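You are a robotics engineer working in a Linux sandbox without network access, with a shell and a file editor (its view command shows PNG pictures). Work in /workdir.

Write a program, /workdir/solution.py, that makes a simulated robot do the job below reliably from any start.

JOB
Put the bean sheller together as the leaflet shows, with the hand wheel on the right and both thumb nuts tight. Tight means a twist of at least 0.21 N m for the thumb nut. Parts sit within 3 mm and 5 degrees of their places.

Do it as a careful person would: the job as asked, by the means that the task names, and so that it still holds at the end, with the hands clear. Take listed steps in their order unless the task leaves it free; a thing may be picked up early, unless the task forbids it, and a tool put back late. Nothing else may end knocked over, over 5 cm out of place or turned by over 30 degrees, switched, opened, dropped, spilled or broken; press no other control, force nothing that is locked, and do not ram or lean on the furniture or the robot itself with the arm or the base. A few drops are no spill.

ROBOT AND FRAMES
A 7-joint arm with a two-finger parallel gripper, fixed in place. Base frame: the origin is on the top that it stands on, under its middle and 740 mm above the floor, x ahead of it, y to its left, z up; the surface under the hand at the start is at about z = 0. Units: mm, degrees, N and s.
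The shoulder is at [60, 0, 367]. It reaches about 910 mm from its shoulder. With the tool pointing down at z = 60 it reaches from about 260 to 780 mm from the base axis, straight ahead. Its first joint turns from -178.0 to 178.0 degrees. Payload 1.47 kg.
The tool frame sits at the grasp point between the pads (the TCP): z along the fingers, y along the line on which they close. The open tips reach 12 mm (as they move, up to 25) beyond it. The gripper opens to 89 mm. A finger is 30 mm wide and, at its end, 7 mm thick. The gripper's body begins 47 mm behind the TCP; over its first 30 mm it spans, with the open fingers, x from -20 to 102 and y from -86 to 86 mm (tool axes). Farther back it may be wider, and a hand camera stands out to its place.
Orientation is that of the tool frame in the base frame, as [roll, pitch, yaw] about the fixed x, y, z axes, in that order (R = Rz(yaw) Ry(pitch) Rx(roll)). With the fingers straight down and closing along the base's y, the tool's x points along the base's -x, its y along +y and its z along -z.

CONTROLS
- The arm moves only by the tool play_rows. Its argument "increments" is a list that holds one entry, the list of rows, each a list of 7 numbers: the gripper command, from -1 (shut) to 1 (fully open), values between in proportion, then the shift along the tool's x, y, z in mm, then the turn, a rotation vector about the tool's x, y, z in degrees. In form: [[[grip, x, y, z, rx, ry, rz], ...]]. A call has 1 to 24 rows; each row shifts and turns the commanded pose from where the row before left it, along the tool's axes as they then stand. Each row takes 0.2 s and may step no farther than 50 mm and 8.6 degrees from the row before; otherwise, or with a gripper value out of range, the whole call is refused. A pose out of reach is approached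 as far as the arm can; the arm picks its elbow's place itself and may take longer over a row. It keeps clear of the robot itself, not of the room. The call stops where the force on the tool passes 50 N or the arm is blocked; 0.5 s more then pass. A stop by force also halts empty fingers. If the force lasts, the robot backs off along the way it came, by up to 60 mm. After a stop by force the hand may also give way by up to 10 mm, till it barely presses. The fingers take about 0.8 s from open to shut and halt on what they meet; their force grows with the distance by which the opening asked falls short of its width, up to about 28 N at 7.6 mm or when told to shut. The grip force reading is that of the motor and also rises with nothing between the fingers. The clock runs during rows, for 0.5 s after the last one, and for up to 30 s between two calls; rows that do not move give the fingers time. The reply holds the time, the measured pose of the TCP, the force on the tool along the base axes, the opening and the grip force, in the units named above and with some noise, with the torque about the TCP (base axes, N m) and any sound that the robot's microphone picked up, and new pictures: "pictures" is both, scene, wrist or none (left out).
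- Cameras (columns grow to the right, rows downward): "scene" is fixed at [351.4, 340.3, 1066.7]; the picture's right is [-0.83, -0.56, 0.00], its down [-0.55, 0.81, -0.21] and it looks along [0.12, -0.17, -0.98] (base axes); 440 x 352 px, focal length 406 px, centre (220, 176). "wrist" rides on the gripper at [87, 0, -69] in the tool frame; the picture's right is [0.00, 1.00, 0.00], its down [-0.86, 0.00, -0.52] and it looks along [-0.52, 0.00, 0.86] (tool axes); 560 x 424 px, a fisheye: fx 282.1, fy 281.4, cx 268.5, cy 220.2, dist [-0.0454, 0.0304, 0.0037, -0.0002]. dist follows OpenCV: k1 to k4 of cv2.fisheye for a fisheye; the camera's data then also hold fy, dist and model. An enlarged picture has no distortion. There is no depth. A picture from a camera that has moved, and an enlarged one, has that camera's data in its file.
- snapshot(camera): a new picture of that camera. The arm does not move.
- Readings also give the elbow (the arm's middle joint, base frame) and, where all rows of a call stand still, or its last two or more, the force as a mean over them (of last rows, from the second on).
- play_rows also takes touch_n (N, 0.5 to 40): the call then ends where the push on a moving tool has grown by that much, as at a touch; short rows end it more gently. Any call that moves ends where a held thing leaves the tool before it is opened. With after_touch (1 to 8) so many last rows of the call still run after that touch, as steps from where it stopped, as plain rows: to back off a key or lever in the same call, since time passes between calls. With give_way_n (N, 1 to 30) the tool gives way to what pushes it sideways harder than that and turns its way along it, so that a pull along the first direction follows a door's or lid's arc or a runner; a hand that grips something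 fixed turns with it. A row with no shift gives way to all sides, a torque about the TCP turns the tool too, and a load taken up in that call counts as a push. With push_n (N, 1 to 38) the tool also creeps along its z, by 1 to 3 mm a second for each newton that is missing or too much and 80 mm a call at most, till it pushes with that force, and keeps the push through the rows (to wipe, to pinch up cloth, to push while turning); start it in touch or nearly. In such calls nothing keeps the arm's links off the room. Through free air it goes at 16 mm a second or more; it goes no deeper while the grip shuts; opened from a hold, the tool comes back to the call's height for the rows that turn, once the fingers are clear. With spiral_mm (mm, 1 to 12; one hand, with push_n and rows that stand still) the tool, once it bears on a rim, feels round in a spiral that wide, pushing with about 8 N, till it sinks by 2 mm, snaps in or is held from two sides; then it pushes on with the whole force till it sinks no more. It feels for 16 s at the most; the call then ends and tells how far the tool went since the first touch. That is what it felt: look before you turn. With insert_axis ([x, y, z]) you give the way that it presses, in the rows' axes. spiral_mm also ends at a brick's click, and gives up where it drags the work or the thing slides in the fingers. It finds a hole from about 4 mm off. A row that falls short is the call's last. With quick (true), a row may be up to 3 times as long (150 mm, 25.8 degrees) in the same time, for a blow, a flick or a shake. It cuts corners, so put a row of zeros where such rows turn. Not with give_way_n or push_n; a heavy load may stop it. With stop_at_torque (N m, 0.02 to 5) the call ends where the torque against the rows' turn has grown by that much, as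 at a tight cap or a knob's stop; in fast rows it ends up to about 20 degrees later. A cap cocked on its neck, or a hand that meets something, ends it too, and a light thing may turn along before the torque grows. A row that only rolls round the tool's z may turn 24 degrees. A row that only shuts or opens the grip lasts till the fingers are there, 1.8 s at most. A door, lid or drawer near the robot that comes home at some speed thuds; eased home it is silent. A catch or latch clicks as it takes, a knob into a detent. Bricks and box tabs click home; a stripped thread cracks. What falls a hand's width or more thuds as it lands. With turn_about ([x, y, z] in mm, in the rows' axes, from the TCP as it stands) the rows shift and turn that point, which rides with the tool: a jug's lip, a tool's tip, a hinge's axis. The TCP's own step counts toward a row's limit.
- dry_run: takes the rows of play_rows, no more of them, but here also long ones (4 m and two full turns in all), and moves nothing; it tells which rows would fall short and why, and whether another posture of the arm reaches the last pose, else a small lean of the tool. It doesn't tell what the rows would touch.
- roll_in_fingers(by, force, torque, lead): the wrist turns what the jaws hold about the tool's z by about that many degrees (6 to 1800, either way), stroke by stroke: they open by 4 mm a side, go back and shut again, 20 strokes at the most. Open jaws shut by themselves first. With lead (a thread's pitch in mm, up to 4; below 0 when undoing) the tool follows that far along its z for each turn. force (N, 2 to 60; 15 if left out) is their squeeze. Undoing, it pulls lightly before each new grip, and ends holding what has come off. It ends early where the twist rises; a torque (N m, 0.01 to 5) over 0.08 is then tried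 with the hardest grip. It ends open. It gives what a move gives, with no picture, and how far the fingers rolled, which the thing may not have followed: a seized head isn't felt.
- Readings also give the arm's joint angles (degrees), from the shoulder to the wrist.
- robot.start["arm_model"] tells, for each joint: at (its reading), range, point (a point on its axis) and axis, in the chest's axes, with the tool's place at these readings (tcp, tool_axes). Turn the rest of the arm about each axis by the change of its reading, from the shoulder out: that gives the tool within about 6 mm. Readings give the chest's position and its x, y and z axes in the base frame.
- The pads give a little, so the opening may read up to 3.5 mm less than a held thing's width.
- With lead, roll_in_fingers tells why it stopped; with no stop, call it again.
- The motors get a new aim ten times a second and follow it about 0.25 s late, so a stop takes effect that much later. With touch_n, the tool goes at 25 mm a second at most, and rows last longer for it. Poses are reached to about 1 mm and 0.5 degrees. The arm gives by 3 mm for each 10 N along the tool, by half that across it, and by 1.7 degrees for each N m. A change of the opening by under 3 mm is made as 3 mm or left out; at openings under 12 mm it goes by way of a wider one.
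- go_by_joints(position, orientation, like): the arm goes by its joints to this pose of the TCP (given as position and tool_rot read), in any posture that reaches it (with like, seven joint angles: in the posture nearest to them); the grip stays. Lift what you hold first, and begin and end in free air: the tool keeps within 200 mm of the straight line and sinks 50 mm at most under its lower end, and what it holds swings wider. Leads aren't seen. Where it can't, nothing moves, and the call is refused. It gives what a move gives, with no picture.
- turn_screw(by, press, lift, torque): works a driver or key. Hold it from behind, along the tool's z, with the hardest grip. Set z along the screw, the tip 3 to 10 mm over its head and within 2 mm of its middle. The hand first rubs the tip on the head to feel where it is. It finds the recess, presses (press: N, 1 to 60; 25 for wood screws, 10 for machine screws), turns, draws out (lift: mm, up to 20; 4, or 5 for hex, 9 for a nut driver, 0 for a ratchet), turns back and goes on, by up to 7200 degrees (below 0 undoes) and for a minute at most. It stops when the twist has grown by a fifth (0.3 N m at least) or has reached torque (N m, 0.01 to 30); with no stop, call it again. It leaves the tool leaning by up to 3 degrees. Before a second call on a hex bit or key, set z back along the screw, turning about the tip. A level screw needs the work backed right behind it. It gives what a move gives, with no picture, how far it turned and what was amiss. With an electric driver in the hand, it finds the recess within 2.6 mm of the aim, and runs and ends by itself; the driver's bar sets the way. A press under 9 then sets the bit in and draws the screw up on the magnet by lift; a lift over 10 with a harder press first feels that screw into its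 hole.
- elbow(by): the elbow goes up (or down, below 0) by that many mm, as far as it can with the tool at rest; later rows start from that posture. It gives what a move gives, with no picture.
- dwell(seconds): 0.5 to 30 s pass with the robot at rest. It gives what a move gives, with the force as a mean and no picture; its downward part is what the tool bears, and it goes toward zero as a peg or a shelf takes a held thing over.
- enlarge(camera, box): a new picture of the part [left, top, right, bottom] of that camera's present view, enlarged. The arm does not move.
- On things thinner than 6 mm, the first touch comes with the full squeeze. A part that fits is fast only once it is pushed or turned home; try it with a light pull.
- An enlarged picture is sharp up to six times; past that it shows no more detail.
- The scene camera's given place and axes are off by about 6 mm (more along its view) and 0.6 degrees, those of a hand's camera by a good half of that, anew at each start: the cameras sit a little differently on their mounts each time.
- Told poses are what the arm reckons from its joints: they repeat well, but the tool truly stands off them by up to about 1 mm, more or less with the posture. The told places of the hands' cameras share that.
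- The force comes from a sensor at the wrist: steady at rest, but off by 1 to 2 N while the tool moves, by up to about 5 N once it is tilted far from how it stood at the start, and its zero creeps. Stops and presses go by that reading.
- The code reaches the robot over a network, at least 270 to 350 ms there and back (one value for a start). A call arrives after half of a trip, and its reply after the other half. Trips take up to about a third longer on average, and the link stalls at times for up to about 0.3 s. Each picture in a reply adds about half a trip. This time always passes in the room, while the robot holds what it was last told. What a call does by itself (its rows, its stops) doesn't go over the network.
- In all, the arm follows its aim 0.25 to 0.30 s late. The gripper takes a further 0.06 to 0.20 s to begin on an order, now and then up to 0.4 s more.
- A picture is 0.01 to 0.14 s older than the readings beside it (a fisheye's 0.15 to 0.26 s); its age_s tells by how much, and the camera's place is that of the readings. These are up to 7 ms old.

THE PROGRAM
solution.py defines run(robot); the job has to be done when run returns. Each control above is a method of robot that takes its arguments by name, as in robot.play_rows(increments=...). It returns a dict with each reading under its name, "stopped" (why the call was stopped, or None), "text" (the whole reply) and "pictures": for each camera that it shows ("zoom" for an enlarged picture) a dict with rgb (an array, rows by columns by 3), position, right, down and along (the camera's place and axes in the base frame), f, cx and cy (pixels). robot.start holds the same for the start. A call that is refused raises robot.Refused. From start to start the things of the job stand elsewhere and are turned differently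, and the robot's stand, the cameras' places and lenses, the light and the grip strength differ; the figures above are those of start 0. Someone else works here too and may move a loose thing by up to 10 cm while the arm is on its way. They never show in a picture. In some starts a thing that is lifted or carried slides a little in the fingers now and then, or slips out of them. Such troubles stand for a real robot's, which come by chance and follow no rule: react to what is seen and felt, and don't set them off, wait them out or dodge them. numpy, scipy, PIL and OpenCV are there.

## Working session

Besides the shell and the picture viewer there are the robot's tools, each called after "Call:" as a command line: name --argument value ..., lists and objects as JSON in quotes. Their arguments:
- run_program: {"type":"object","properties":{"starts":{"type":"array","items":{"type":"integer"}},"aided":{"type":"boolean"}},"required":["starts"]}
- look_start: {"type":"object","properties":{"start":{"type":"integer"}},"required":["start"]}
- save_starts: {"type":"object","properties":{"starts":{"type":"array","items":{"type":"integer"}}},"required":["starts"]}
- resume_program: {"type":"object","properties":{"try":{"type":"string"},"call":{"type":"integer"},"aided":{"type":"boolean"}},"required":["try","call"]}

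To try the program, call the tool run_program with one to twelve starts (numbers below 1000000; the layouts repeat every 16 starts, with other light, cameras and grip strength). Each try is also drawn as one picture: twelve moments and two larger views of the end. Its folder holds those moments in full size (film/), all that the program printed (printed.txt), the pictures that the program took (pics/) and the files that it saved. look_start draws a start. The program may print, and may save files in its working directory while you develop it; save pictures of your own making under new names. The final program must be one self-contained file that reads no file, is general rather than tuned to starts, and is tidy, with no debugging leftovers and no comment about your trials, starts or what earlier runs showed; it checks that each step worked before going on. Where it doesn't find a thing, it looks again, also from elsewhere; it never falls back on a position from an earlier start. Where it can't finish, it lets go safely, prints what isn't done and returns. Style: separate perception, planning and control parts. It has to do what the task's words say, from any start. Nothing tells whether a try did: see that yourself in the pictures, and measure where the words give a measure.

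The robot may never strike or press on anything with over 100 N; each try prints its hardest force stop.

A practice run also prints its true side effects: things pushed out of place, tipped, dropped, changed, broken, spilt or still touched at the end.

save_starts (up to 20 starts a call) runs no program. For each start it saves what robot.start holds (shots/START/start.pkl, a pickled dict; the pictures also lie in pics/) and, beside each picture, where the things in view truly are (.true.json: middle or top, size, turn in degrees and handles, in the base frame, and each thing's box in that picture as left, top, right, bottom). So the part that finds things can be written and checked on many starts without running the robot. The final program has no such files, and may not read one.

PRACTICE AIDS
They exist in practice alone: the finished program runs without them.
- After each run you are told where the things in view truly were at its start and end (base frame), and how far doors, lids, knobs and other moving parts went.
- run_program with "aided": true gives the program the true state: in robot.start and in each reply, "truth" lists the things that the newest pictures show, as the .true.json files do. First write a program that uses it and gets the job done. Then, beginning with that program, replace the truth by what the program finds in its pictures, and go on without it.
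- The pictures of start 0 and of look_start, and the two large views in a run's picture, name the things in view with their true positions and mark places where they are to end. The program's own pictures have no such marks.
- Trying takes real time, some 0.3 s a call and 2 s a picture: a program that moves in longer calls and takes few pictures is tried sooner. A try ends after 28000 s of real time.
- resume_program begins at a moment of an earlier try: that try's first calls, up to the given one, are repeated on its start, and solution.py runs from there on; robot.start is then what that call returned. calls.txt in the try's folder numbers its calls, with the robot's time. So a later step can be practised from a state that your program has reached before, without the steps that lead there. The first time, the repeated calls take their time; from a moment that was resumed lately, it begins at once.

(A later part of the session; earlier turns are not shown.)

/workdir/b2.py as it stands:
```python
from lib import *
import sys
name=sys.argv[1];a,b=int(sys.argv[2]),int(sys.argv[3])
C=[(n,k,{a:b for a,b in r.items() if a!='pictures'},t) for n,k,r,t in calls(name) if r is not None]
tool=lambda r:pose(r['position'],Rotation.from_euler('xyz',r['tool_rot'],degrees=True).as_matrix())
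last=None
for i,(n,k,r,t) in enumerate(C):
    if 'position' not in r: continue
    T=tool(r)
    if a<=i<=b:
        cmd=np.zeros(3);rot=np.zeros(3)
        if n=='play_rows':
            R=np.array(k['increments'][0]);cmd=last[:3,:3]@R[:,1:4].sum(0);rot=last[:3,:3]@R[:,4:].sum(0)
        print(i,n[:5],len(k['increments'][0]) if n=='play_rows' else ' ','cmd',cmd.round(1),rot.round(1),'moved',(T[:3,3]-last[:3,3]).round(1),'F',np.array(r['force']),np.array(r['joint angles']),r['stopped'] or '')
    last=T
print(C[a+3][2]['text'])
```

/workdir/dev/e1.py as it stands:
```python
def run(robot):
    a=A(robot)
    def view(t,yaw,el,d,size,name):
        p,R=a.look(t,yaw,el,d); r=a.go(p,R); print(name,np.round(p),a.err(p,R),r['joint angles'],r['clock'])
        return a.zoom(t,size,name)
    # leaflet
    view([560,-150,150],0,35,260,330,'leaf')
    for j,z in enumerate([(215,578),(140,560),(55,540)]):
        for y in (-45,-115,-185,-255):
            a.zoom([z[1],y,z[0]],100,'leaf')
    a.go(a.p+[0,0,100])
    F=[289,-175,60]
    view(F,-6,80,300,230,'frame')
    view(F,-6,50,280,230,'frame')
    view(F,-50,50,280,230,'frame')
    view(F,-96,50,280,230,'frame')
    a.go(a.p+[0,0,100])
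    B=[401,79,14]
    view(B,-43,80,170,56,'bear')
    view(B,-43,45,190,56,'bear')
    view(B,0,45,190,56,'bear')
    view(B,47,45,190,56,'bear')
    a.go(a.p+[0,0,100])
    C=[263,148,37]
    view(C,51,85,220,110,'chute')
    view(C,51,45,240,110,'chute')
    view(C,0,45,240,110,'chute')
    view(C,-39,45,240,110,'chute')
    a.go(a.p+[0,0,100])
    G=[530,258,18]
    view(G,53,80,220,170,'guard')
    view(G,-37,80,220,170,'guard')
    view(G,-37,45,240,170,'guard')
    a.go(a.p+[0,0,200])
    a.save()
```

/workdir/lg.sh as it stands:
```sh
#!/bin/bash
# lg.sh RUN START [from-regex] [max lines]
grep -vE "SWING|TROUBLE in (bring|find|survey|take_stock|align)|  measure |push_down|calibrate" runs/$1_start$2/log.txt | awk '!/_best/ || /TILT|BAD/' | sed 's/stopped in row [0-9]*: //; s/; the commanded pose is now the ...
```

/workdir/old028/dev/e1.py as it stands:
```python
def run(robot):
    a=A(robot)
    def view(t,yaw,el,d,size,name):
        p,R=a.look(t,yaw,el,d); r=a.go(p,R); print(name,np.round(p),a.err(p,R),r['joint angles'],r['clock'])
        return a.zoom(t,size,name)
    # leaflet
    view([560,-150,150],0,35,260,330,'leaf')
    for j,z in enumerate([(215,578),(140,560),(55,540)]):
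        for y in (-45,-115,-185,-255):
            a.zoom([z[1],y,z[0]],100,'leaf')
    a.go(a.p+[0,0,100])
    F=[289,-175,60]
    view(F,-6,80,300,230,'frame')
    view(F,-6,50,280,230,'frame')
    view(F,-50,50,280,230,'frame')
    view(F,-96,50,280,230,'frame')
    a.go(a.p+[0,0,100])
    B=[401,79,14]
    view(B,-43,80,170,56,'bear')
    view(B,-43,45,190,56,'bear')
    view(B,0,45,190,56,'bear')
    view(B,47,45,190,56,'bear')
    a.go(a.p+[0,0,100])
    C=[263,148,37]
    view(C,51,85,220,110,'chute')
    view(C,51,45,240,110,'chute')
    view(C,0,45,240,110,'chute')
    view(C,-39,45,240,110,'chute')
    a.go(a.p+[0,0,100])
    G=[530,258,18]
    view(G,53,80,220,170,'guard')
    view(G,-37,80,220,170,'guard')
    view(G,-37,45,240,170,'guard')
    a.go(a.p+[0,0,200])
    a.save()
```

```bash
cd /workdir; ls runs | tail -5; for s in 190 191 192 193; do echo == $s; ./lg.sh 033 $s "SEAT FLIP" 70 170 | grep -vE "inspect|measure_load"; done
```

```text
032_start189
033_start190
033_start191
033_start192
033_start193
== 190
#98 p29 SEAT FLIP thumb nut 2 167.5
#99 p29 REFUSED go_by_joints it found no way there; nothing moved
#101 p29 REFUSED go_by_joints it found no way there; nothing moved
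#115 p31 pick [427 106 9.] lean 0 tilt 53 cost 15.3 spare 4 w 27.9 27.1 [87 73 -70 172 -20 -85 69.]
#119 p32 REFUSED go_by_joints it found no way there; nothing moved
#121 p32 REFUSED go_by_joints it found no way there; nothing moved
#122 p32 REFUSED go_by_joints it found no way there; nothing moved
#132 p32 put_down [95 399 14.] lean 90 tilt 37
#143 p34 pick [96 398 14.] lean 90 tilt 0 cost 0.0 spare 25 w 27.9 27.6 [86 3 -1 142 0 34 -5.]
#152 p35 put_down [60 460 14.] lean 90 tilt 1
#163 p37 pick [62 460 14.] lean 90 tilt 0 cost 0.0 spare 25 w 27.9 28.1 [91 13 -1 129 0 38 -0.]
#172 p38 put_down [60 460 14.] lean 90 tilt 1
#183 p40 pick [57 460 14.] lean 90 tilt 0 cost 0.0 spare 25 w 27.9 26.8 [90 13 -0 129 0 38 -0.]
#192 p41 put_down [60 461 14.] lean 90 tilt 1
#192 p41 SEAT BACK thumb nut 337.8
#238 p56 _best thumb nut 3 [60 460 14.] 0.69 0.85 0.51 t90 | 0.69 0.86 0.51 t90 | 0.68 0.86 0.51 t90 -> t90 1 -0 11 0 90 TILT {name: thumb nut, centre: [59.0, 460.0, 14.0
#238 p56 survey 406.2 lacking [] frame 0 -1 1 0 0 kept 10 clutter 224 195
#250 p58 pick [59 461 14.] lean 90 tilt 54 cost 6.5 spare 25 w 27.9 28.1 [84 66 20 49 -18 121 -164.]
#259 p59 put_down [60 460 9.] lean 0 tilt 38
#262 p60 UPRIGHT 2
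#262 p60 SEAT FLIP bearing 3 458.1
#275 p62 pick [351 113 14.] lean 0 tilt 30 cost 4.4 spare 11 w 19.1 18.8 [-43 -2 32 148 34 54 -143.]
#284 p63 put_down [521 -168 17.] lean 68 tilt 39
#286 p63 REFUSED go_by_joints it found no way there; nothing moved
#288 p63 REFUSED go_by_joints it found no way there; nothing moved
#289 p63 REFUSED go_by_joints it found no way there; nothing moved
#289 p63 REFUSED go_by_joints it found no way there; nothing moved
#290 p63 REFUSED go_by_joints it found no way there; nothing moved
#291 p63 REFUSED go_by_joints it found no way there; nothing moved
#292 p63 REFUSED go_by_joints it found no way there; nothing moved
#293 p63 TROUBLE in pick the arm did not get where it was sent
#293 p63 FLIPTROUBLE the arm did not get where it was sent
#293 p63 SEAT BACK bearing 540.8
#341 p78 _best bearing 3 [521 -167 18.] 0.68 0.95 0.77 t68 | 0.68 0.95 0.76 t68 | 0.45 0.86 0.73 t110 -> t68 0 -0 9 0 68 TILT {name: roller bearing, centre: [521.0, -167.
#341 p78 survey 616.5 lacking [] frame 0 -1 1 0 0 kept 10 clutter 225 129
#352 p80 pick [521 -168 17.] lean 68 tilt 38 cost 3.1 spare 18 w 19.1 18.8 [-48 46 6 78 23 84 -141.]
#365 p81 put_down [93 368 14.] lean 0 tilt 31
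#368 p82 UPRIGHT 4
#368 p82 SEAT FLIP chute 2 676.9
#379 p84 pick [401 409 37.] lean 0 tilt 30 cost 3.4 spare 21 w 44.2 43.9 [80 9 -12 129 -42 42 -73.]
#389 p85 put_down [187 474 29.] lean 88 tilt 58
#389 p85 SEAT BACK chute 746.9
#436 p100 _best chute 3 [188 473 29.] 0.63 0.92 0.75 t88 | 0.62 0.92 0.74 t88 | 0.62 0.92 0.74 t88 -> t88 1 -0 -5 -8 88 TILT {name: feed chute, centre: [187.0, 473.0, 29.
#436 p100 survey 818.2 lacking [] frame 1 0 1 0 0 kept 10 clutter 217 195
#447 p102 pick [186 473 29.] lean 88 tilt 43 cost 3.4 spare 23 w 44.2 43.9 [99 43 -9 83 -23 87 -37.]
#458 p103 put_down [60 580 37.] lean 0 tilt 47
#462 p104 UPRIGHT 1
#464 p104 END 874.6 cpu 227 MB 556
== 191
#100 p29 SEAT FLIP thumb nut 2 178.9
#113 p31 pick [463 -23 9.] lean 0 tilt 37 cost 2.6 spare 21 w 27.9 28.1 [-27 38 3 92 19 83 27.]
#117 p32 STOP go_by_joints the arm was blocked (hand on something outside) [0.1, 3.2, -0.2] [504.9, -137.8, 208.4] 28.1
#118 p32 TROUBLE in put_down the arm did not get where it was sent
#118 p32 FLIPTROUBLE the arm did not get where it was sent
#118 p32 SEAT BACK thumb nut 219.8
#120 p32 STOP go_by_joints the arm was blocked (hand on something outside) [0.7, 2.1, 0.2] [516.0, -120.0, 172.0] 28.1
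#121 p32 TROUBLE in put_down the arm did not get where it was sent
#147 p40 STOP go_by_joints the held thing left the tool [-0.4, 0.1, 0.2] [46.5, 380.1, 400.1] 0.0
#147 p40 SOUND thud
#148 p40 FLIPTROUBLE the thumb nut slipped out of the fingers
#203 p58 _best thumb nut 3 [-53 338 12.] 0.65 0.92 0.51 t51 | 0.47 0.78 0.48 t129 -> t51 0 -2 7 -0 51 TILT {name: thumb nut, centre: [-53.0, 340.0, 13.0], size: [28.0, 28
#203 p58 survey 352.9 lacking [] frame 0 -0 -0 1 0 kept 10 clutter 223 184
#215 p60 pick [-53 339 12.] lean 51 tilt 22 cost 2.1 spare 9 w 27.9 28.1 [93 22 19 115 -10 67 -63.]
#220 p61 STOP go_by_joints the held thing left the tool [-0.3, 1.6, -0.6] [48.5, 535.3, 200.8] 0.0
#220 p61 SOUND thud
#221 p61 TROUBLE in put_down the thumb nut slipped out of the fingers
#221 p61 FLIPTROUBLE the thumb nut slipped out of the fingers
#285 p82 survey 521.8 lacking [] frame [350 175 62.] z-axis 1.0 kept 10 clutter 221 184
#297 p84 pick [-42 302 9.] lean 178 tilt 61 cost 7.3 spare 25 w 27.9 28.1 [65 33 23 116 19 86 -157.]
#308 p85 put_down [202 531 14.] lean 90 tilt 29
#320 p87 pick [204 533 13.] lean 90 tilt 37 cost 4.8 spare 20 w 27.9 27.3 [46 20 5 123 53 47 54.]
#330 p88 put_down [103 488 9.] lean 0 tilt 54
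#334 p89 UPRIGHT 2
#334 p89 SEAT FLIP bearing 2 628.3
#345 p91 pick [346 338 13.] lean 0 tilt 10 cost 1.5 spare 6 w 19.1 18.8 [56 16 -1 122 -8 50 -36.]
#356 p92 put_down [202 532 17.] lean 68 tilt 58
#368 p94 pick [203 530 16.] lean 68 tilt 42 cost 4.1 spare 14 w 28 28.1 [40 42 7 88 35 74 82.]
#380 p95 put_down [202 531 10.] lean 90 tilt 50
#380 p95 SEAT BACK bearing 739.9
#428 p110 _best bearing 3 [202 531 9.] 0.73 0.95 0.71 t90 | 0.73 0.95 0.71 t90 | 0.72 0.95 0.70 t90 -> t90 1 -1 -5 -8 90 TILT {name: roller bearing, centre: [201.0, 532.0
#428 p110 survey 816.1 lacking [] frame -0 -1 -0 1 0 kept 10 clutter 204 184
#439 p112 pick [201 531 10.] lean 90 tilt 53 cost 6.7 spare 12 w 34.2 33.9 [98 36 1 131 64 -47 -15.]
#443 p113 REFUSED go_by_joints it found no way there; nothing moved
#455 p113 put_down [60 400 14.] lean 0 tilt 37
#458 p114 UPRIGHT 4
#458 p114 SEAT FLIP chute 3 882.8
#470 p116 pick [243 374 36.] lean 0 tilt 38 cost 2.4 spare 25 w 44.2 44.1 [49 46 -0 69 14 100 21.]
#476 p117 REFUSED go_by_joints it found no way there; nothing moved
#486 p117 put_down [464 -147 29.] lean 88 tilt 50
#499 p119 pick [465 -148 28.] lean 88 tilt 47 cost 3.7 spare 16 w 44.2 44.1 [-31 39 5 89 11 98 16.]
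#504 p120 REFUSED go_by_joints it found no way there; nothing moved
#514 p120 put_down [459 -230 37.] lean 180 tilt 46
#514 p120 SEAT BACK chute 999.2
#561 p135 _best chute 3 [458 -230 35.] 0.61 0.89 0.87 t180 | 0.60 0.89 0.87 t180 | 0.35 0.63 0.58 t5 -> t180 -1 -0 -2 -0 180 TILT {name: feed chute, centre: [459.0, -230.
#561 p135 survey 1073.4 lacking [] frame 0 -1 -1 1 0 kept 10 clutter 467 20
#572 p137 pick [459 -230 35.] lean 180 tilt 45 cost 4.0 spare 17 w 56 56.0 [-5 26 -7 108 -34 77 -39.]
#583 p138 put_down [95 -398 18.] lean 79 tilt 57
#598 p140 pick [95 -398 17.] lean 79 tilt 34 cost 2.5 spare 13 w 60.2 60.0 [-79 -2 3 174 18 -27 -4.]
#610 p141 put_down [60 -461 37.] lean 0 tilt 45
#613 p142 TROUBLE in measure the chute is not where it was
#613 p142 FLIPTROUBLE the chute is not where it was
#677 p163 survey 1316.5 lacking [] frame -0 -1 -0 1 0 kept 10 clutter 199 140
#677 p163 UPRIGHT 1
== 192
#99 p29 SEAT FLIP thumb nut 2 171.3
#112 p31 pick [484 -226 9.] lean 0 tilt 37 cost 3.6 spare 16 w 27.9 28.1 [-60 27 3 111 37 64 43.]
#122 p32 put_down [366 -257 14.] lean 90 tilt 52
#134 p34 TROUBLE in pick the fingers missed the thumb nut
#134 p34 FLIPTROUBLE the fingers missed the thumb nut
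#134 p34 SEAT BACK thumb nut 243.8
#190 p52 _best thumb nut 3 [372 -191 13.] 0.68 0.83 0.45 t90 | 0.66 0.84 0.45 t90 | 0.63 0.85 0.46 t92 -> t90 1 -1 6 0 90 TILT {name: thumb nut, centre: [371.0, -190.0, 1
#190 p52 survey 333.4 lacking [] frame 1 -0 -1 0 0 kept 10 clutter 45 137
#201 p54 pick [371 -191 14.] lean 90 tilt 53 cost 5.5 spare 25 w 27.9 27.3 [-69 30 17 115 25 80 -151.]
#208 p55 STOP play_rows the held thing left the tool [-2.5, 0.0, 0.0] [331.5, -271.7, 79.3] 0.0
#210 p55 TROUBLE in put_down the thumb nut slipped out of the fingers
#210 p55 FLIPTROUBLE the thumb nut slipped out of the fingers
#267 p73 _best thumb nut 3 [352 -390 10.] 0.61 0.87 0.47 t0 | 0.57 0.88 0.47 t177 | 0.54 0.88 0.47 t180 -> t177 1 -2 1 0 177 TILT {name: thumb nut, centre: [351.0, -388.0
#267 p73 survey 467.9 lacking [] frame 2 -0 -1 0 0 kept 10 clutter 43 137
#267 p73 TROUBLE in pick the arm has no free way
#267 p73 FLIPTROUBLE the arm has no free way
#323 p91 _best thumb nut 3 [352 -390 9.] 0.56 0.88 0.43 t178 | 0.54 0.88 0.44 t180 | 0.52 0.87 0.43 t0 -> t178 1 -2 -0 -0 178 TILT {name: thumb nut, centre: [351.0, -388.
#323 p91 survey 579.5 lacking [] frame 1 -0 -0 0 0 kept 10 clutter 44 137
#336 p93 pick [354 -388 9.] lean 178 tilt 53 cost 9.6 spare 5 w 27.9 27.5 [5 26 5 163 83 -56 13.]
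#340 p94 REFUSED go_by_joints it found no way there; nothing moved
#350 p94 put_down [366 257 9.] lean 180 tilt 46
#364 p96 pick [367 257 9.] lean 180 tilt 60 cost 6.7 spare 25 w 27.9 27.3 [71 44 -16 94 -19 95 152.]
#374 p97 put_down [437 263 14.] lean 90 tilt 31
#388 p99 pick [437 264 14.] lean 90 tilt 52 cost 5.1 spare 10 w 27.9 26.7 [24 26 -1 162 -20 -60 -3.]
#400 p100 put_down [386 325 9.] lean 0 tilt 38
#403 p101 UPRIGHT 2
#403 p101 SEAT FLIP bearing 2 759.0
#415 p103 STOP play_rows the held thing left the tool [1.0, 1.6, 0.1] [415.8, 286.4, 121.4] 0.0
#415 p103 TROUBLE in pick the bearing slipped out of the fingers
#415 p103 FLIPTROUBLE the bearing slipped out of the fingers
#415 p103 SEAT BACK bearing 786.5
#462 p118 survey 862.4 lacking [] frame 2 0 0 0 0 kept 10 clutter 42 137
#462 p118 UPRIGHT 4
#462 p118 SEAT FLIP chute 1 862.4
#473 p120 pick [573 459 37.] lean 0 tilt 45 cost 3.6 spare 25 w 60.2 60.0 [60 17 -9 144 23 -26 -7.]
#476 p121 REFUSED go_by_joints it found no way there; nothing moved
#484 p121 put_down [272 304 18.] lean 79 tilt 36
#484 p121 SEAT BACK chute 916.7
#530 p136 _best chute 3 [274 304 17.] 0.64 0.82 0.76 t78 | 0.61 0.83 0.77 t79 | 0.37 0.77 0.74 t78 -> t78 1 1 -9 0 78 TILT {name: feed chute, centre: [273.0, 303.0, 18.0]
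#530 p136 survey 990.9 lacking [] frame 1 0 -0 0 0 kept 10 clutter 44 137
#542 p138 pick [274 303 17.] lean 78 tilt 33 cost 1.8 spare 21 w 60.2 60.0 [53 43 -3 80 4 90 4.]
#554 p139 put_down [471 411 37.] lean 0 tilt 45
#558 p140 UPRIGHT 1
#560 p140 END 1052.1 cpu 174 MB 624
== 193
#117 p35 SEAT FLIP thumb nut 2 219.3
#119 p35 STOP go_by_joints the force on the tool passed its limit at 65 N (the readings are from after the stop); the commanded pose is n [-3.8, -0.8, 1.2] [528.9, 327.0,
#120 p35 TROUBLE in pick the arm did not get where it was sent
#120 p35 FLIPTROUBLE the arm did not get where it was sent
#120 p35 SEAT BACK thumb nut 230.2
#154 p45 survey 278.6 lacking [] frame -0 -0 -0 -0 0 kept 11 clutter 180 175
#154 p45 UPRIGHT 2
#154 p45 SEAT FLIP bearing 3 278.6
#167 p47 pick [154 94 13.] lean 0 tilt 52 cost 10.0 spare 2 w 19.1 18.8 [-59 21 36 132 6 80 -161.]
#179 p48 put_down [95 399 17.] lean 68 tilt 20
#190 p50 pick [96 398 16.] lean 68 tilt 43 cost 5.8 spare 15 w 28 28.0 [50 10 -7 137 48 62 1.]
#199 p51 put_down [95 399 10.] lean 90 tilt 51
#212 p53 pick [94 400 10.] lean 90 tilt 60 cost 8.0 spare 10 w 34.2 33.9 [99 43 6 93 -30 100 160.]
#222 p54 put_down [60 460 14.] lean 180 tilt 30
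#222 p54 SEAT BACK bearing 433.9
#269 p69 survey 509.6 lacking [] frame [316 245 62.] z-axis 1.0 kept 10 clutter 500 30
#280 p71 pick [61 462 14.] lean 179 tilt 38 cost 2.3 spare 25 w 34.2 33.9 [89 44 1 80 0 93 0.]
#286 p72 STOP go_by_joints the arm was blocked [-0.7, -0.4, -1.4] [448.9, 251.6, 346.1] 33.9
#287 p72 TROUBLE in put_down the arm did not get where it was sent
#287 p72 FLIPTROUBLE the arm did not get where it was sent
#289 p72 STOP go_by_joints the arm was blocked [-0.6, -0.3, -1.2] [446.2, 251.5, 349.0] 33.9
#290 p72 TROUBLE in put_down the arm did not get where it was sent
#323 p82 survey 644.7 lacking [] frame -1 -0 -0 -0 0 kept 10 clutter 223 169
#330 p82 put_down [155 357 10.] lean 90 tilt 50
#344 p84 pick [155 357 10.] lean 90 tilt 52 cost 13.1 spare 25 w 28 28.0 [74 50 43 124 103 -86 -7.]
#348 p85 REFUSED go_by_joints it found no way there; nothing moved
#360 p85 put_down [60 460 17.] lean 68 tilt 43
#372 p87 pick [61 458 17.] lean 68 tilt 38 cost 3.7 spare 25 w 19.1 18.8 [58 28 3 109 34 68 -139.]
#382 p88 put_down [60 550 14.] lean 0 tilt 29
#385 p89 UPRIGHT 4
#385 p89 SEAT FLIP chute 3 776.1
#396 p91 pick [212 582 36.] lean 0 tilt 45 cost 7.7 spare 14 w 44.2 44.0 [48 17 -10 136 -93 -42 41.]
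#399 p92 REFUSED go_by_joints it found no way there; nothing moved
#414 p92 put_down [60 -280 29.] lean 88 tilt 42
#426 p94 pick [61 -280 28.] lean 88 tilt 47 cost 5.1 spare 15 w 44.2 44.0 [-51 11 10 133 -31 78 -23.]
#433 p95 STOP go_by_joints the held thing left the tool [0.3, 1.3, -0.4] [390.0, -193.6, 224.3] 0.0
#433 p95 SOUND thud
#434 p95 TROUBLE in put_down the chute slipped out of the fingers
#434 p95 FLIPTROUBLE the chute slipped out of the fingers
#434 p95 SEAT BACK chute 907.0
#480 p110 _best chute 3 [506 -190 17.] 0.62 0.90 0.82 t79 | 0.62 0.90 0.82 t79 | 0.47 0.90 0.83 t79 -> t79 -0 1 -9 -0 79 TILT {name: feed chute, centre: [506.0, -191.0, 1
#480 p110 survey 977.3 lacking [] frame -0 0 0 -0 0 kept 10 clutter 219 158
#491 p112 pick [506 -191 18.] lean 79 tilt 3 cost 0.0 spare 25 w 39.4 40.0 [-23 13 0 130 -2 35 23.]
#502 p113 put_down [211 561 18.] lean 79 tilt 3
#514 p115 STOP play_rows the held thing left the tool [-0.2, 0.5, -1.0] [234.2, 583.6, 163.6] 0.0
#514 p115 TROUBLE in pick the chute slipped out of the fingers
#514 p115 FLIPTROUBLE the chute slipped out of the fingers
#562 p130 _best chute 3 [234 575 17.] 0.65 0.91 0.77 t79 | 0.64 0.92 0.77 t79 | 0.44 0.88 0.78 t75 -> t79 -1 -0 -9 -0 79 TILT {name: feed chute, centre: [235.0, 575.0, 18
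#562 p130 survey 1130.8 lacking [] frame 0 0 0 -0 0 kept 10 clutter 220 179
#573 p132 pick [235 576 18.] lean 79 tilt 19 cost 0.8 spare 12 w 60.2 59.9 [77 63 -2 44 -4 91 -16.]
#579 p133 STOP go_by_joints the held thing left the tool [-1.4, -0.5, -2.0] [80.5, 422.6, 240.8] 30.8
#579 p133 SOUND thud
#580 p133 TROUBLE in put_down the chute slipped out of the fingers
#580 p133 FLIPTROUBLE the chute slipped out of the fingers
#627 p148 _best chute 3 [234 141 19.] 0.57 0.82 0.73 t79 | 0.46 0.81 0.75 t75 -> t79 -0 -1 -8 1 79 TILT {name: feed chute, centre: [234.0, 141.0, 18.0], size: [60.0, 44.0
#627 p148 survey 1250.2 lacking [] frame -0 0 0 -0 0 kept 10 clutter 254 173
```

```bash
cd /workdir && cat p2.py; grep -E "survey|SWING" runs/033_start191/log.txt | head -8 | cut -c1-260; echo; grep -E "survey|SWING|_best frame|calibrate" runs/033_start193/log.txt | head -14| cut -c1-260; python3 b2.py 033_start193 115 121 | head -8 | cut -c1-250;  python3 b2.py 033_start191 113 121 | head -9 | cut -c1-250
```

```text
from st import *
def top(w,size=600,extra=()):
    im=np.full((size,size,3),235,np.uint8);k=size/1300
    px=lambda p:np.round(np.c_[size/2-p[:,1]*k,size*.75-p[:,0]*k]).astype(np.int32)
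    COL=dict(green=(0,140,80),brass=(220,180,0),brown=(150,90,40),black=(30,30,30),grey=(150,150,150),cream=(230,200,150),white=(255,255,255),steel=(120,120,200))
    for sh,T in w.clutter+ROBOT_BASE+w.bodies()+list(extra):
        for pc,c in zip(sh.pieces,sh.colours): h=cv2.convexHull(px(carry(T,pc)));cv2.fillConvexPoly(im,h,COL[c]);cv2.polylines(im,[h],True,(0,0,0),1)
    for n,o in w.table_edges:
        t=np.cross(Z,n);p=px(np.array([n*o+t*2000,n*o-t*2000]));cv2.line(im,tuple(p[0]),tuple(p[1]),(255,0,0),1)
    return im
if __name__=='__main__':
    ims=[]
    for run,nm in (('028_start145','left upper bearing'),('028_start159','drive roller')):
        for name,arg,b,a,r in states(run):
            if name=='bring' and SEATS[arg].name==nm: last=b
        w=world_of(last);seat=[s for s in SEATS if s.name==nm][0]
        print([(carry(inverse(w.frame.place),p.middle).round(),angle_between(p.place[:3,2],Z)) for p in w.of_kind(seat.kind)],len(w.clutter))
        ims.append(top(w))
    save('pv',grid(ims,2))
    import cProfile,pstats
    pr=cProfile.Profile();pr.enable();plan_transfer(w,seat,[]);pr.disable();pstats.Stats(pr).sort_stats('cumtime').print_stats(14)
#100 p29   survey 178.9 lacking [] leaflets ['21 4 -0 1 0', '193 -549 0 0 0', '197 -145 0 -2 0'] frame 0 -1 -1 1 0 kept 0 clutter 229 113 walls [(-180, -832), (-90, -782)]
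#117 p32    SWING [-26.  38.   1.  91.  19.  83.  26.] [ -32.   54.   11.   63.   11.  112. -157.] [ -34.   51.   13.   68.    9.  110. -157.] 15.3 8.1
#120 p32    SWING [ -34.   51.   13.   68.    9.  110. -157.] [-15.  43.  -0.  82.  -0.  92.   0.] [-14.  40.  -0.  86.  -2.  89.  -2.] 3.1 9.1
#147 p40    SWING [ 70. -19.   0. 124.   0.  75.  90.] [ 94. -19.   0. 124.   0.  75.  90.] [ 89. -19.   3. 124.   0.  75.  90.] 13.0 2.1
#148 p40  TROUBLE in survey the thumb nut slipped out of the fingers
#203 p58   survey 352.9 lacking [] leaflets ['-0 1 1 -0 0'] frame 0 -0 -0 1 0 kept 10 clutter 223 184 walls [(180, -684), (-90, -780)]
#220 p61    SWING [ 90.  18.  23. 113.  -9.  73. -64.] [ 92.  13.  -1. 143.   0. -13.   0.] [ 77.  14.  15. 142.   5. -11.  -9.] 13.0 3.2
#285 p82   survey 521.8 lacking [] leaflets ['[582. 228. 134.] z-axis 1.0'] frame [350. 175.  62.] z-axis 1.0 kept 10 clutter 221 184 walls [(180, -684), (-90, -780)]

#43 p12   _best frame 1 [312. 247.  62.] 0.49 0.91 0.87 t0 -> t0 -4 1 -0 -1 0
#52 p15   calibrate [ 2.5 -1.4 -8.3 -0.2 -0.1 -0.1]
#117 p35   survey 219.3 lacking [] leaflets ['200 -509 0 0 0'] frame -1 -0 -0 -0 0 kept 0 clutter 456 31 walls [(-180, -805), (-90, -782)]
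#119 p35    SWING [40. 34.  2. 68.  3. 90.  6.] [  6.  42.   2.  54.   5. 108.  11.] [32. 35.  2. 65.  3. 95.  7.] 239.6 1.4
#154 p45   _best frame 1 [316. 246.  62.] 0.67 0.95 0.90 t0 -> t0 -0 -0 -0 -0 0
#154 p45   survey 278.6 lacking [] leaflets ['-0 1 1 0 0'] frame -0 -0 -0 -0 0 kept 11 clutter 180 175 walls [(-180, -649), (-90, -783)]
#256 p64   _best frame 1 [315. 246.  62.] 0.69 0.94 0.90 t0 -> t0 [315. 246.  62.] z-axis 1.0
#261 p66    SWING [ 44.  -5.   7. 142.   1.  42. 120.] [ 89.  -2.  -0. 118.   0.  63.   0.] [ 64.  -2.  25. 118.   1.  63.  -1.] 0.5 5.7
#264 p67    SWING [ 64.  -2.  25. 118.   1.  63.  -0.] [ 89.  -2.  -0. 118.   0.  63. 120.] [ 61.  -2.  28. 118.   1.  63. 119.] 0.5 3.9
#267 p68    SWING [ 61.  -2.  28. 118.   1.  63. 119.] [  89.   -2.   -0.  118.    0.   63. -120.] [  61.   -2.   28.  118.    1.   63. -121.] 0.3 6.1
#269 p69   survey 509.6 lacking [] leaflets ['[ 725. -335.  133.] z-axis 1.0'] frame [316. 245.  62.] z-axis 1.0 kept 10 clutter 500 30 walls [(-180, -805), (-90, -785)]
#286 p72    SWING [ 38.  35.   7.  73.   9. 110. -43.] [ -9.  31.   8.  73.  20. 113. -87.] [ 15.  28.  10.  79.  16. 108. -69.] 193.9 1.7
#289 p72    SWING [ 15.  28.  10.  79.  16. 108. -69.] [ -20.   28.    9.   82.   22.  107. -104.] [ 14.  28.  11.  80.  16. 108. -73.] 257.8 15.1
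#323 p82   _best frame 1 [315. 246.  62.] 0.68 0.94 0.89 t0 -> t0 -1 -0 -0 -0 0
115 go_by   cmd [0. 0. 0.] [0. 0. 0.] moved [-231.2  360.1    0.4] F [ 0.   0.  -0.1] [74.9 25.6  1.9 82.4 -0.7 71.9  0.5] 
116 dwell   cmd [0. 0. 0.] [0. 0. 0.] moved [0.1 0.  0.1] F [-0.1  0.  -0.1] [74.9 25.5  1.9 82.5 -0.7 71.9  0.4] 
118 go_by   cmd [0. 0. 0.] [0. 0. 0.] moved [ 282.1 -185.6   -1.1] F [ 0.1 -0.4  0.2] [40.2 33.8  2.1 68.2  2.7 90.   5.7] 
119 go_by   cmd [0. 0. 0.] [0. 0. 0.] moved [ 45.6 -70.5   2.1] F [-3.8 -0.8  1.2] [31.7 35.4  2.1 65.2  3.3 94.8  6.6] the force on the tool passed its limit at 65 N (the readings are from after the stop); the commanded pose is now the measured one
120 dwell   cmd [0. 0. 0.] [0. 0. 0.] moved [ 0.   0.3 -0.2] F [-3.7 -0.8  0.9] [31.6 35.3  2.1 65.4  3.4 94.6  6.7] 
121 play_ 1 cmd [0. 0. 0.] [0. 0. 0.] moved [ 0.   0.1 -0.1] F [-3.4 -0.7  1. ] [31.6 35.3  2.1 65.4  3.4 94.5  6.7] 
clock: 227.5
position: [483.3, 397.5, 329.2]
113 play_ 6 cmd [ 54.3 -91.  126.1] [0. 0. 0.] moved [ 54.3 -90.6 126.6] F [-0.4  2.2 -0.5] [-26.   38.2   1.3  91.1  19.4  83.3  26.3] 
114 dwell   cmd [0. 0. 0.] [0. 0. 0.] moved [0.2 0.  0. ] F [-0.4  2.5 -0.6] [-26.   38.2   1.3  91.2  19.4  83.2  26.2] 
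116 play_ 1 cmd [0. 0. 0.] [0. 0. 0.] moved [0. 0. 0.] F [-0.3  2.3 -0.5] [-26.   38.2   1.3  91.2  19.4  83.2  26.2] 
117 go_by   cmd [0. 0. 0.] [0. 0. 0.] moved [-20.8 -10.5  38.3] F [ 0.1  3.2 -0.2] [ -33.8   51.3   12.6   68.4    9.4  110.4 -156.8] the arm was blocked (hand on something outside); the commanded pose is now the measured one
118 dwell   cmd [0. 0. 0.] [0. 0. 0.] moved [ 0.  -0.1 -0.1] F [-0.1  3.3 -0.3] [ -33.8   51.3   12.6   68.4    9.4  110.5 -156.8] 
119 play_ 1 cmd [0. 0. 0.] [0. 0. 0.] moved [0. 0. 0.] F [-0.1  3.5 -0.2] [ -33.8   51.3   12.6   68.4    9.4  110.5 -156.8] 
120 go_by   cmd [0. 0. 0.] [0. 0. 0.] moved [ 11.1  17.9 -36.3] F [0.7 2.1 0.2] [-13.7  40.3  -0.2  85.8  -1.7  89.2  -2.4] the arm was blocked (hand on something outside); the commanded pose is now the measured one
121 dwell   cmd [0. 0. 0.] [0. 0. 0.] moved [0. 0. 0.] F [0.4 2.4 0.2] [-13.7  40.3  -0.2  85.8  -1.7  89.2  -2.4] 
clock: 210.4
```

View /workdir/runs/033_start193/film.png

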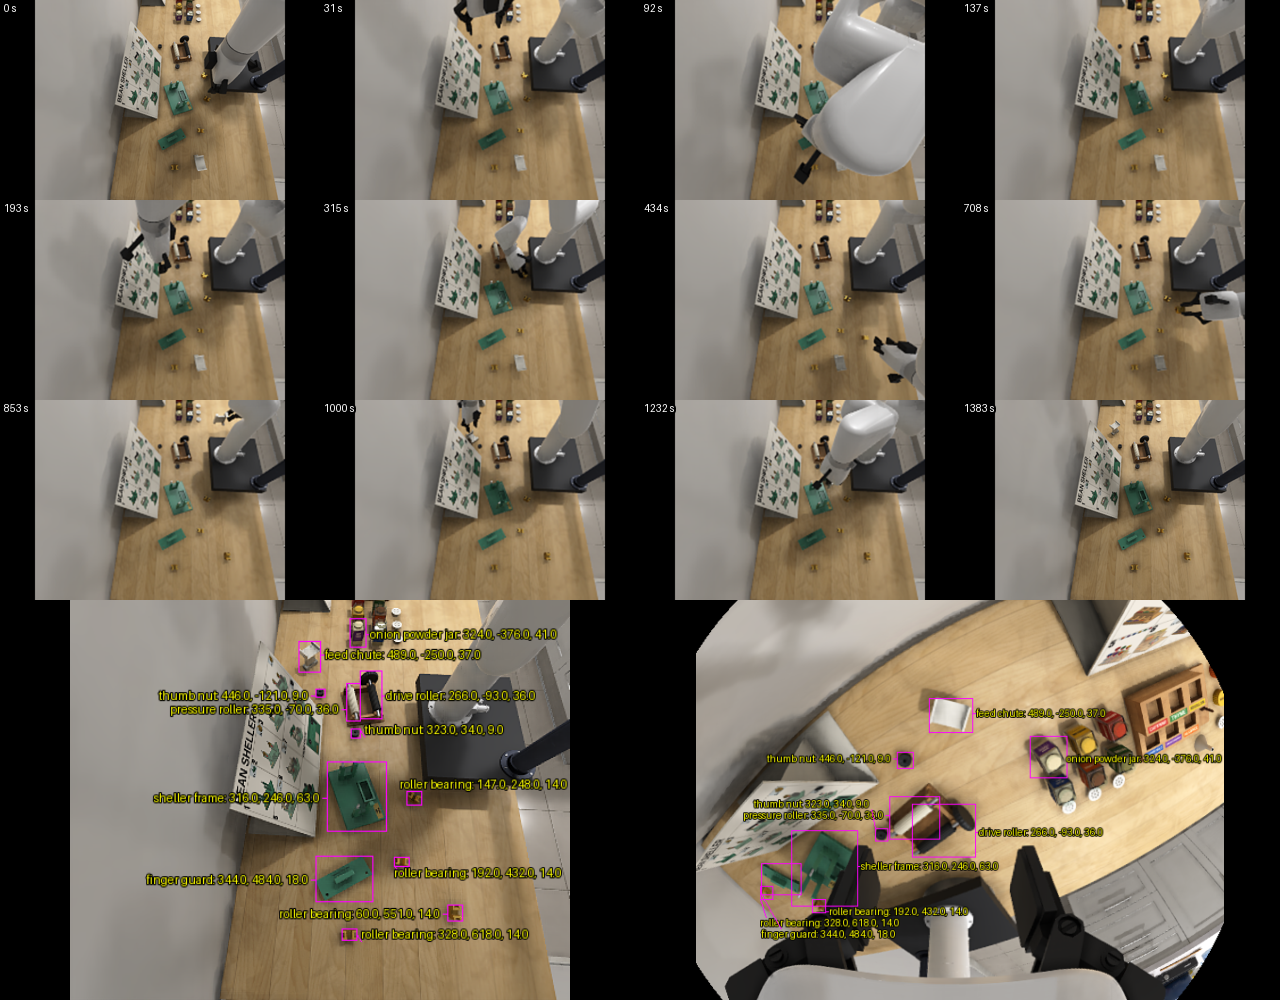

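View /workdir/runs/033_start191/film.png

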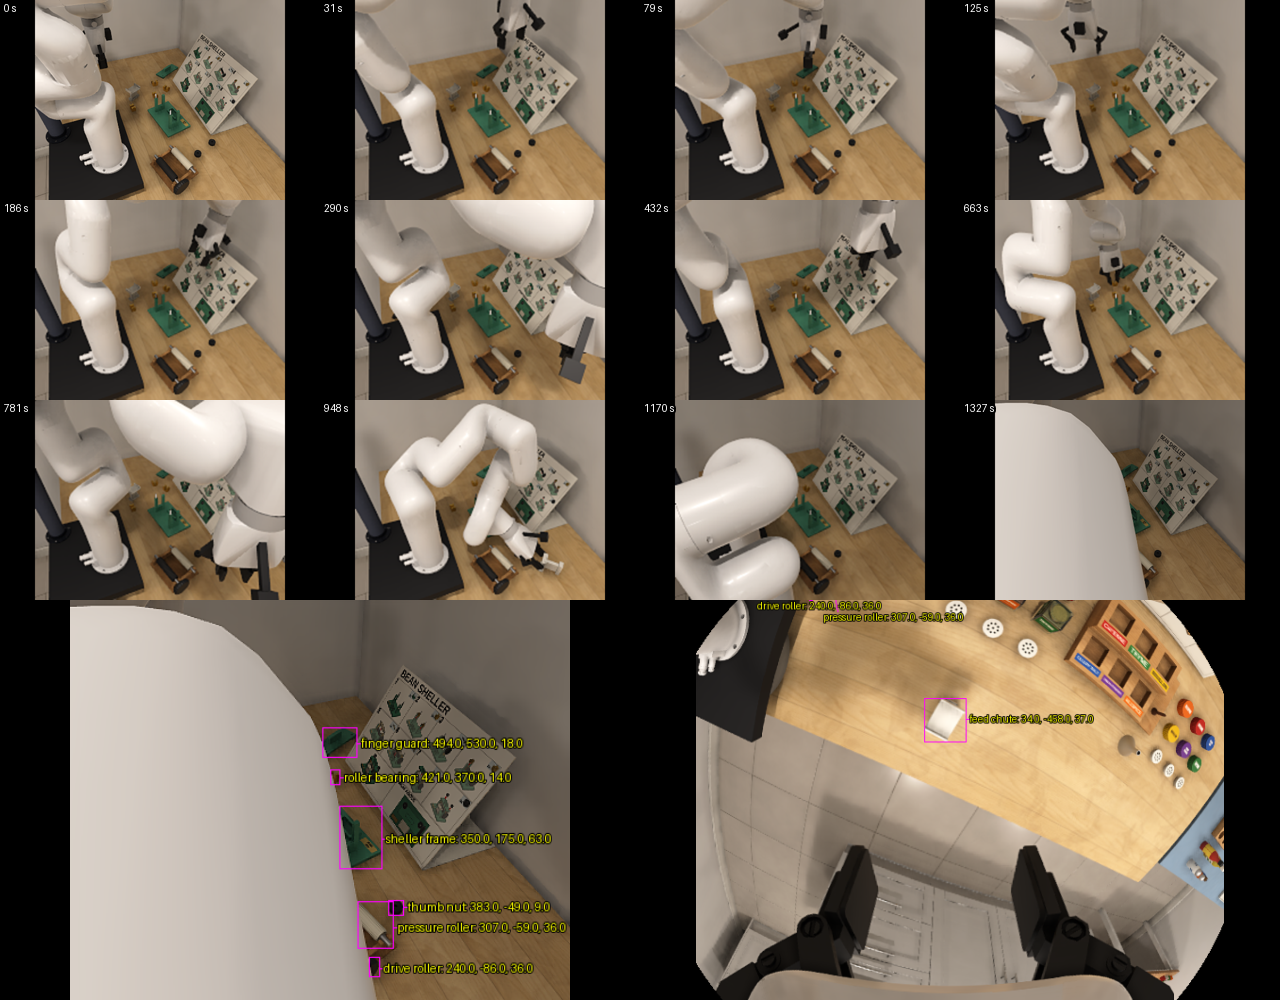

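```bash
cd /workdir && cat e1.py; grep -hE "survey" runs/03*/log.txt | wc -l; for f in runs/03*/log.txt; do echo -n "$(basename $(dirname $f)) L$(( $(echo $f | grep -oE 'start[0-9]+' | tr -d a-z) % 16 )) "; grep -E " survey " $f | grep -oE "walls.*" | uniq | tr '\n' ' '; echo; done
```

```text
from st import *
run=sys.argv[1];S=load(run);st=states(run)
sv=[s for s in st if s[0]=='survey'][-1]
pal=Palette.__new__(Palette);pal.table=sv[4];print(pal.table)
COL=np.array([(200,160,110),(0,200,0),(255,255,0),(140,60,0),(0,0,0),(255,255,255),(255,0,255),(60,60,160)],np.uint8)
ims=[]
for i in map(int,sys.argv[2:]):
    v=view(S[i],sv[3]['mount']);ims+=[text(fitim(v.rgb.copy(),400,330),str(i)),fitim(COL[pal.labels(v)],400,330)]
save('e1',grid(ims,4))
59
030_start160 L0 walls [(135, -686), (-135, -1038)] 
030_start163 L3 walls [(180, -692), (-90, -436)] 
030_start165 L5 walls [(135, -690), (-135, -832)] 
030_start167 L7 walls [(135, -636), (-135, -987)] 
030_start170 L10 walls [(135, -636), (-135, -984)] 
030_start173 L13 walls [(-180, -712), (-90, -730)] 
031_start176 L0 walls [(135, -690), (-135, -1034)] walls [(135, -685), (-135, -1031)] 
031_start177 L1 walls [(180, -636), (-90, -784)] walls [(-180, -634), (-90, -782)] 
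031_start178 L2 walls [(180, -684), (-90, -680)] 
031_start179 L3 walls [(180, -684), (-90, -436)] walls [(180, -688), (-90, -436)] 
031_start180 L4 walls [(135, -687), (-135, -1038)] walls [(135, -687), (-135, -1035)] 
031_start181 L5 walls [(135, -690), (-135, -837)] walls [(135, -684), (-135, -837)] walls [(135, -686), (-135, -838)] walls [(135, -684), (-135, -837)] 
032_start182 L6 walls [(180, -691), (-90, -438)] 
032_start183 L7 walls [(135, -635), (-135, -980)] walls [(135, -633), (-135, -981)] 
032_start184 L8 walls [(-180, -825), (-90, -786)] walls [(-180, -686), (-90, -786)] 
032_start185 L9 walls [(135, -687), (-135, -733)] walls [(135, -683), (-135, -732)] 
032_start186 L10 walls [(135, -636), (-135, -987)] 
032_start187 L11 walls [(135, -687), (-135, -738)] walls [(135, -684), (-135, -735)] 
032_start188 L12 walls [(180, -696), (-90, -736)] walls [(180, -688), (-90, -732)] 
032_start189 L13 walls [(180, -688), (-90, -736)] 
033_start190 L14 walls [(180, -728), (-90, -836)] walls [(-180, -692), (-90, -831)] walls [(-180, -689), (-90, -831)] walls [(180, -692), (-90, -832)] 
033_start191 L15 walls [(-180, -832), (-90, -782)] walls [(180, -684), (-90, -780)] walls [(-180, -685), (-90, -784)] walls [(-180, -833), (-90, -781)] walls [(-180, -685), (-90, -784)] 
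033_start192 L0 walls [(135, -689), (-135, -1036)] walls [(135, -686), (-135, -1036)] walls [(135, -686), (-135, -1034)] walls [(135, -684), (-135, -1035)] 
033_start193 L1 walls [(-180, -805), (-90, -782)] walls [(-180, -649), (-90, -783)] walls [(-180, -805), (-90, -785)] walls [(-180, -653), (-90, -785)] walls [(-180, -649), (-90, -777)] walls [(-180, -645), (-90, -777)] walls [(-180, -661), (-90, -777)] 
```

```bash
cd /workdir && python3 e1.py 033_start193 0 1 2 4 6 8 && cp v/e1.png v/e1a.png && python3 e1.py 033_start191 3 4 5 6 7 8
```

```text
[ 0.16 -0.32]
[ 0.19 -0.37]
```

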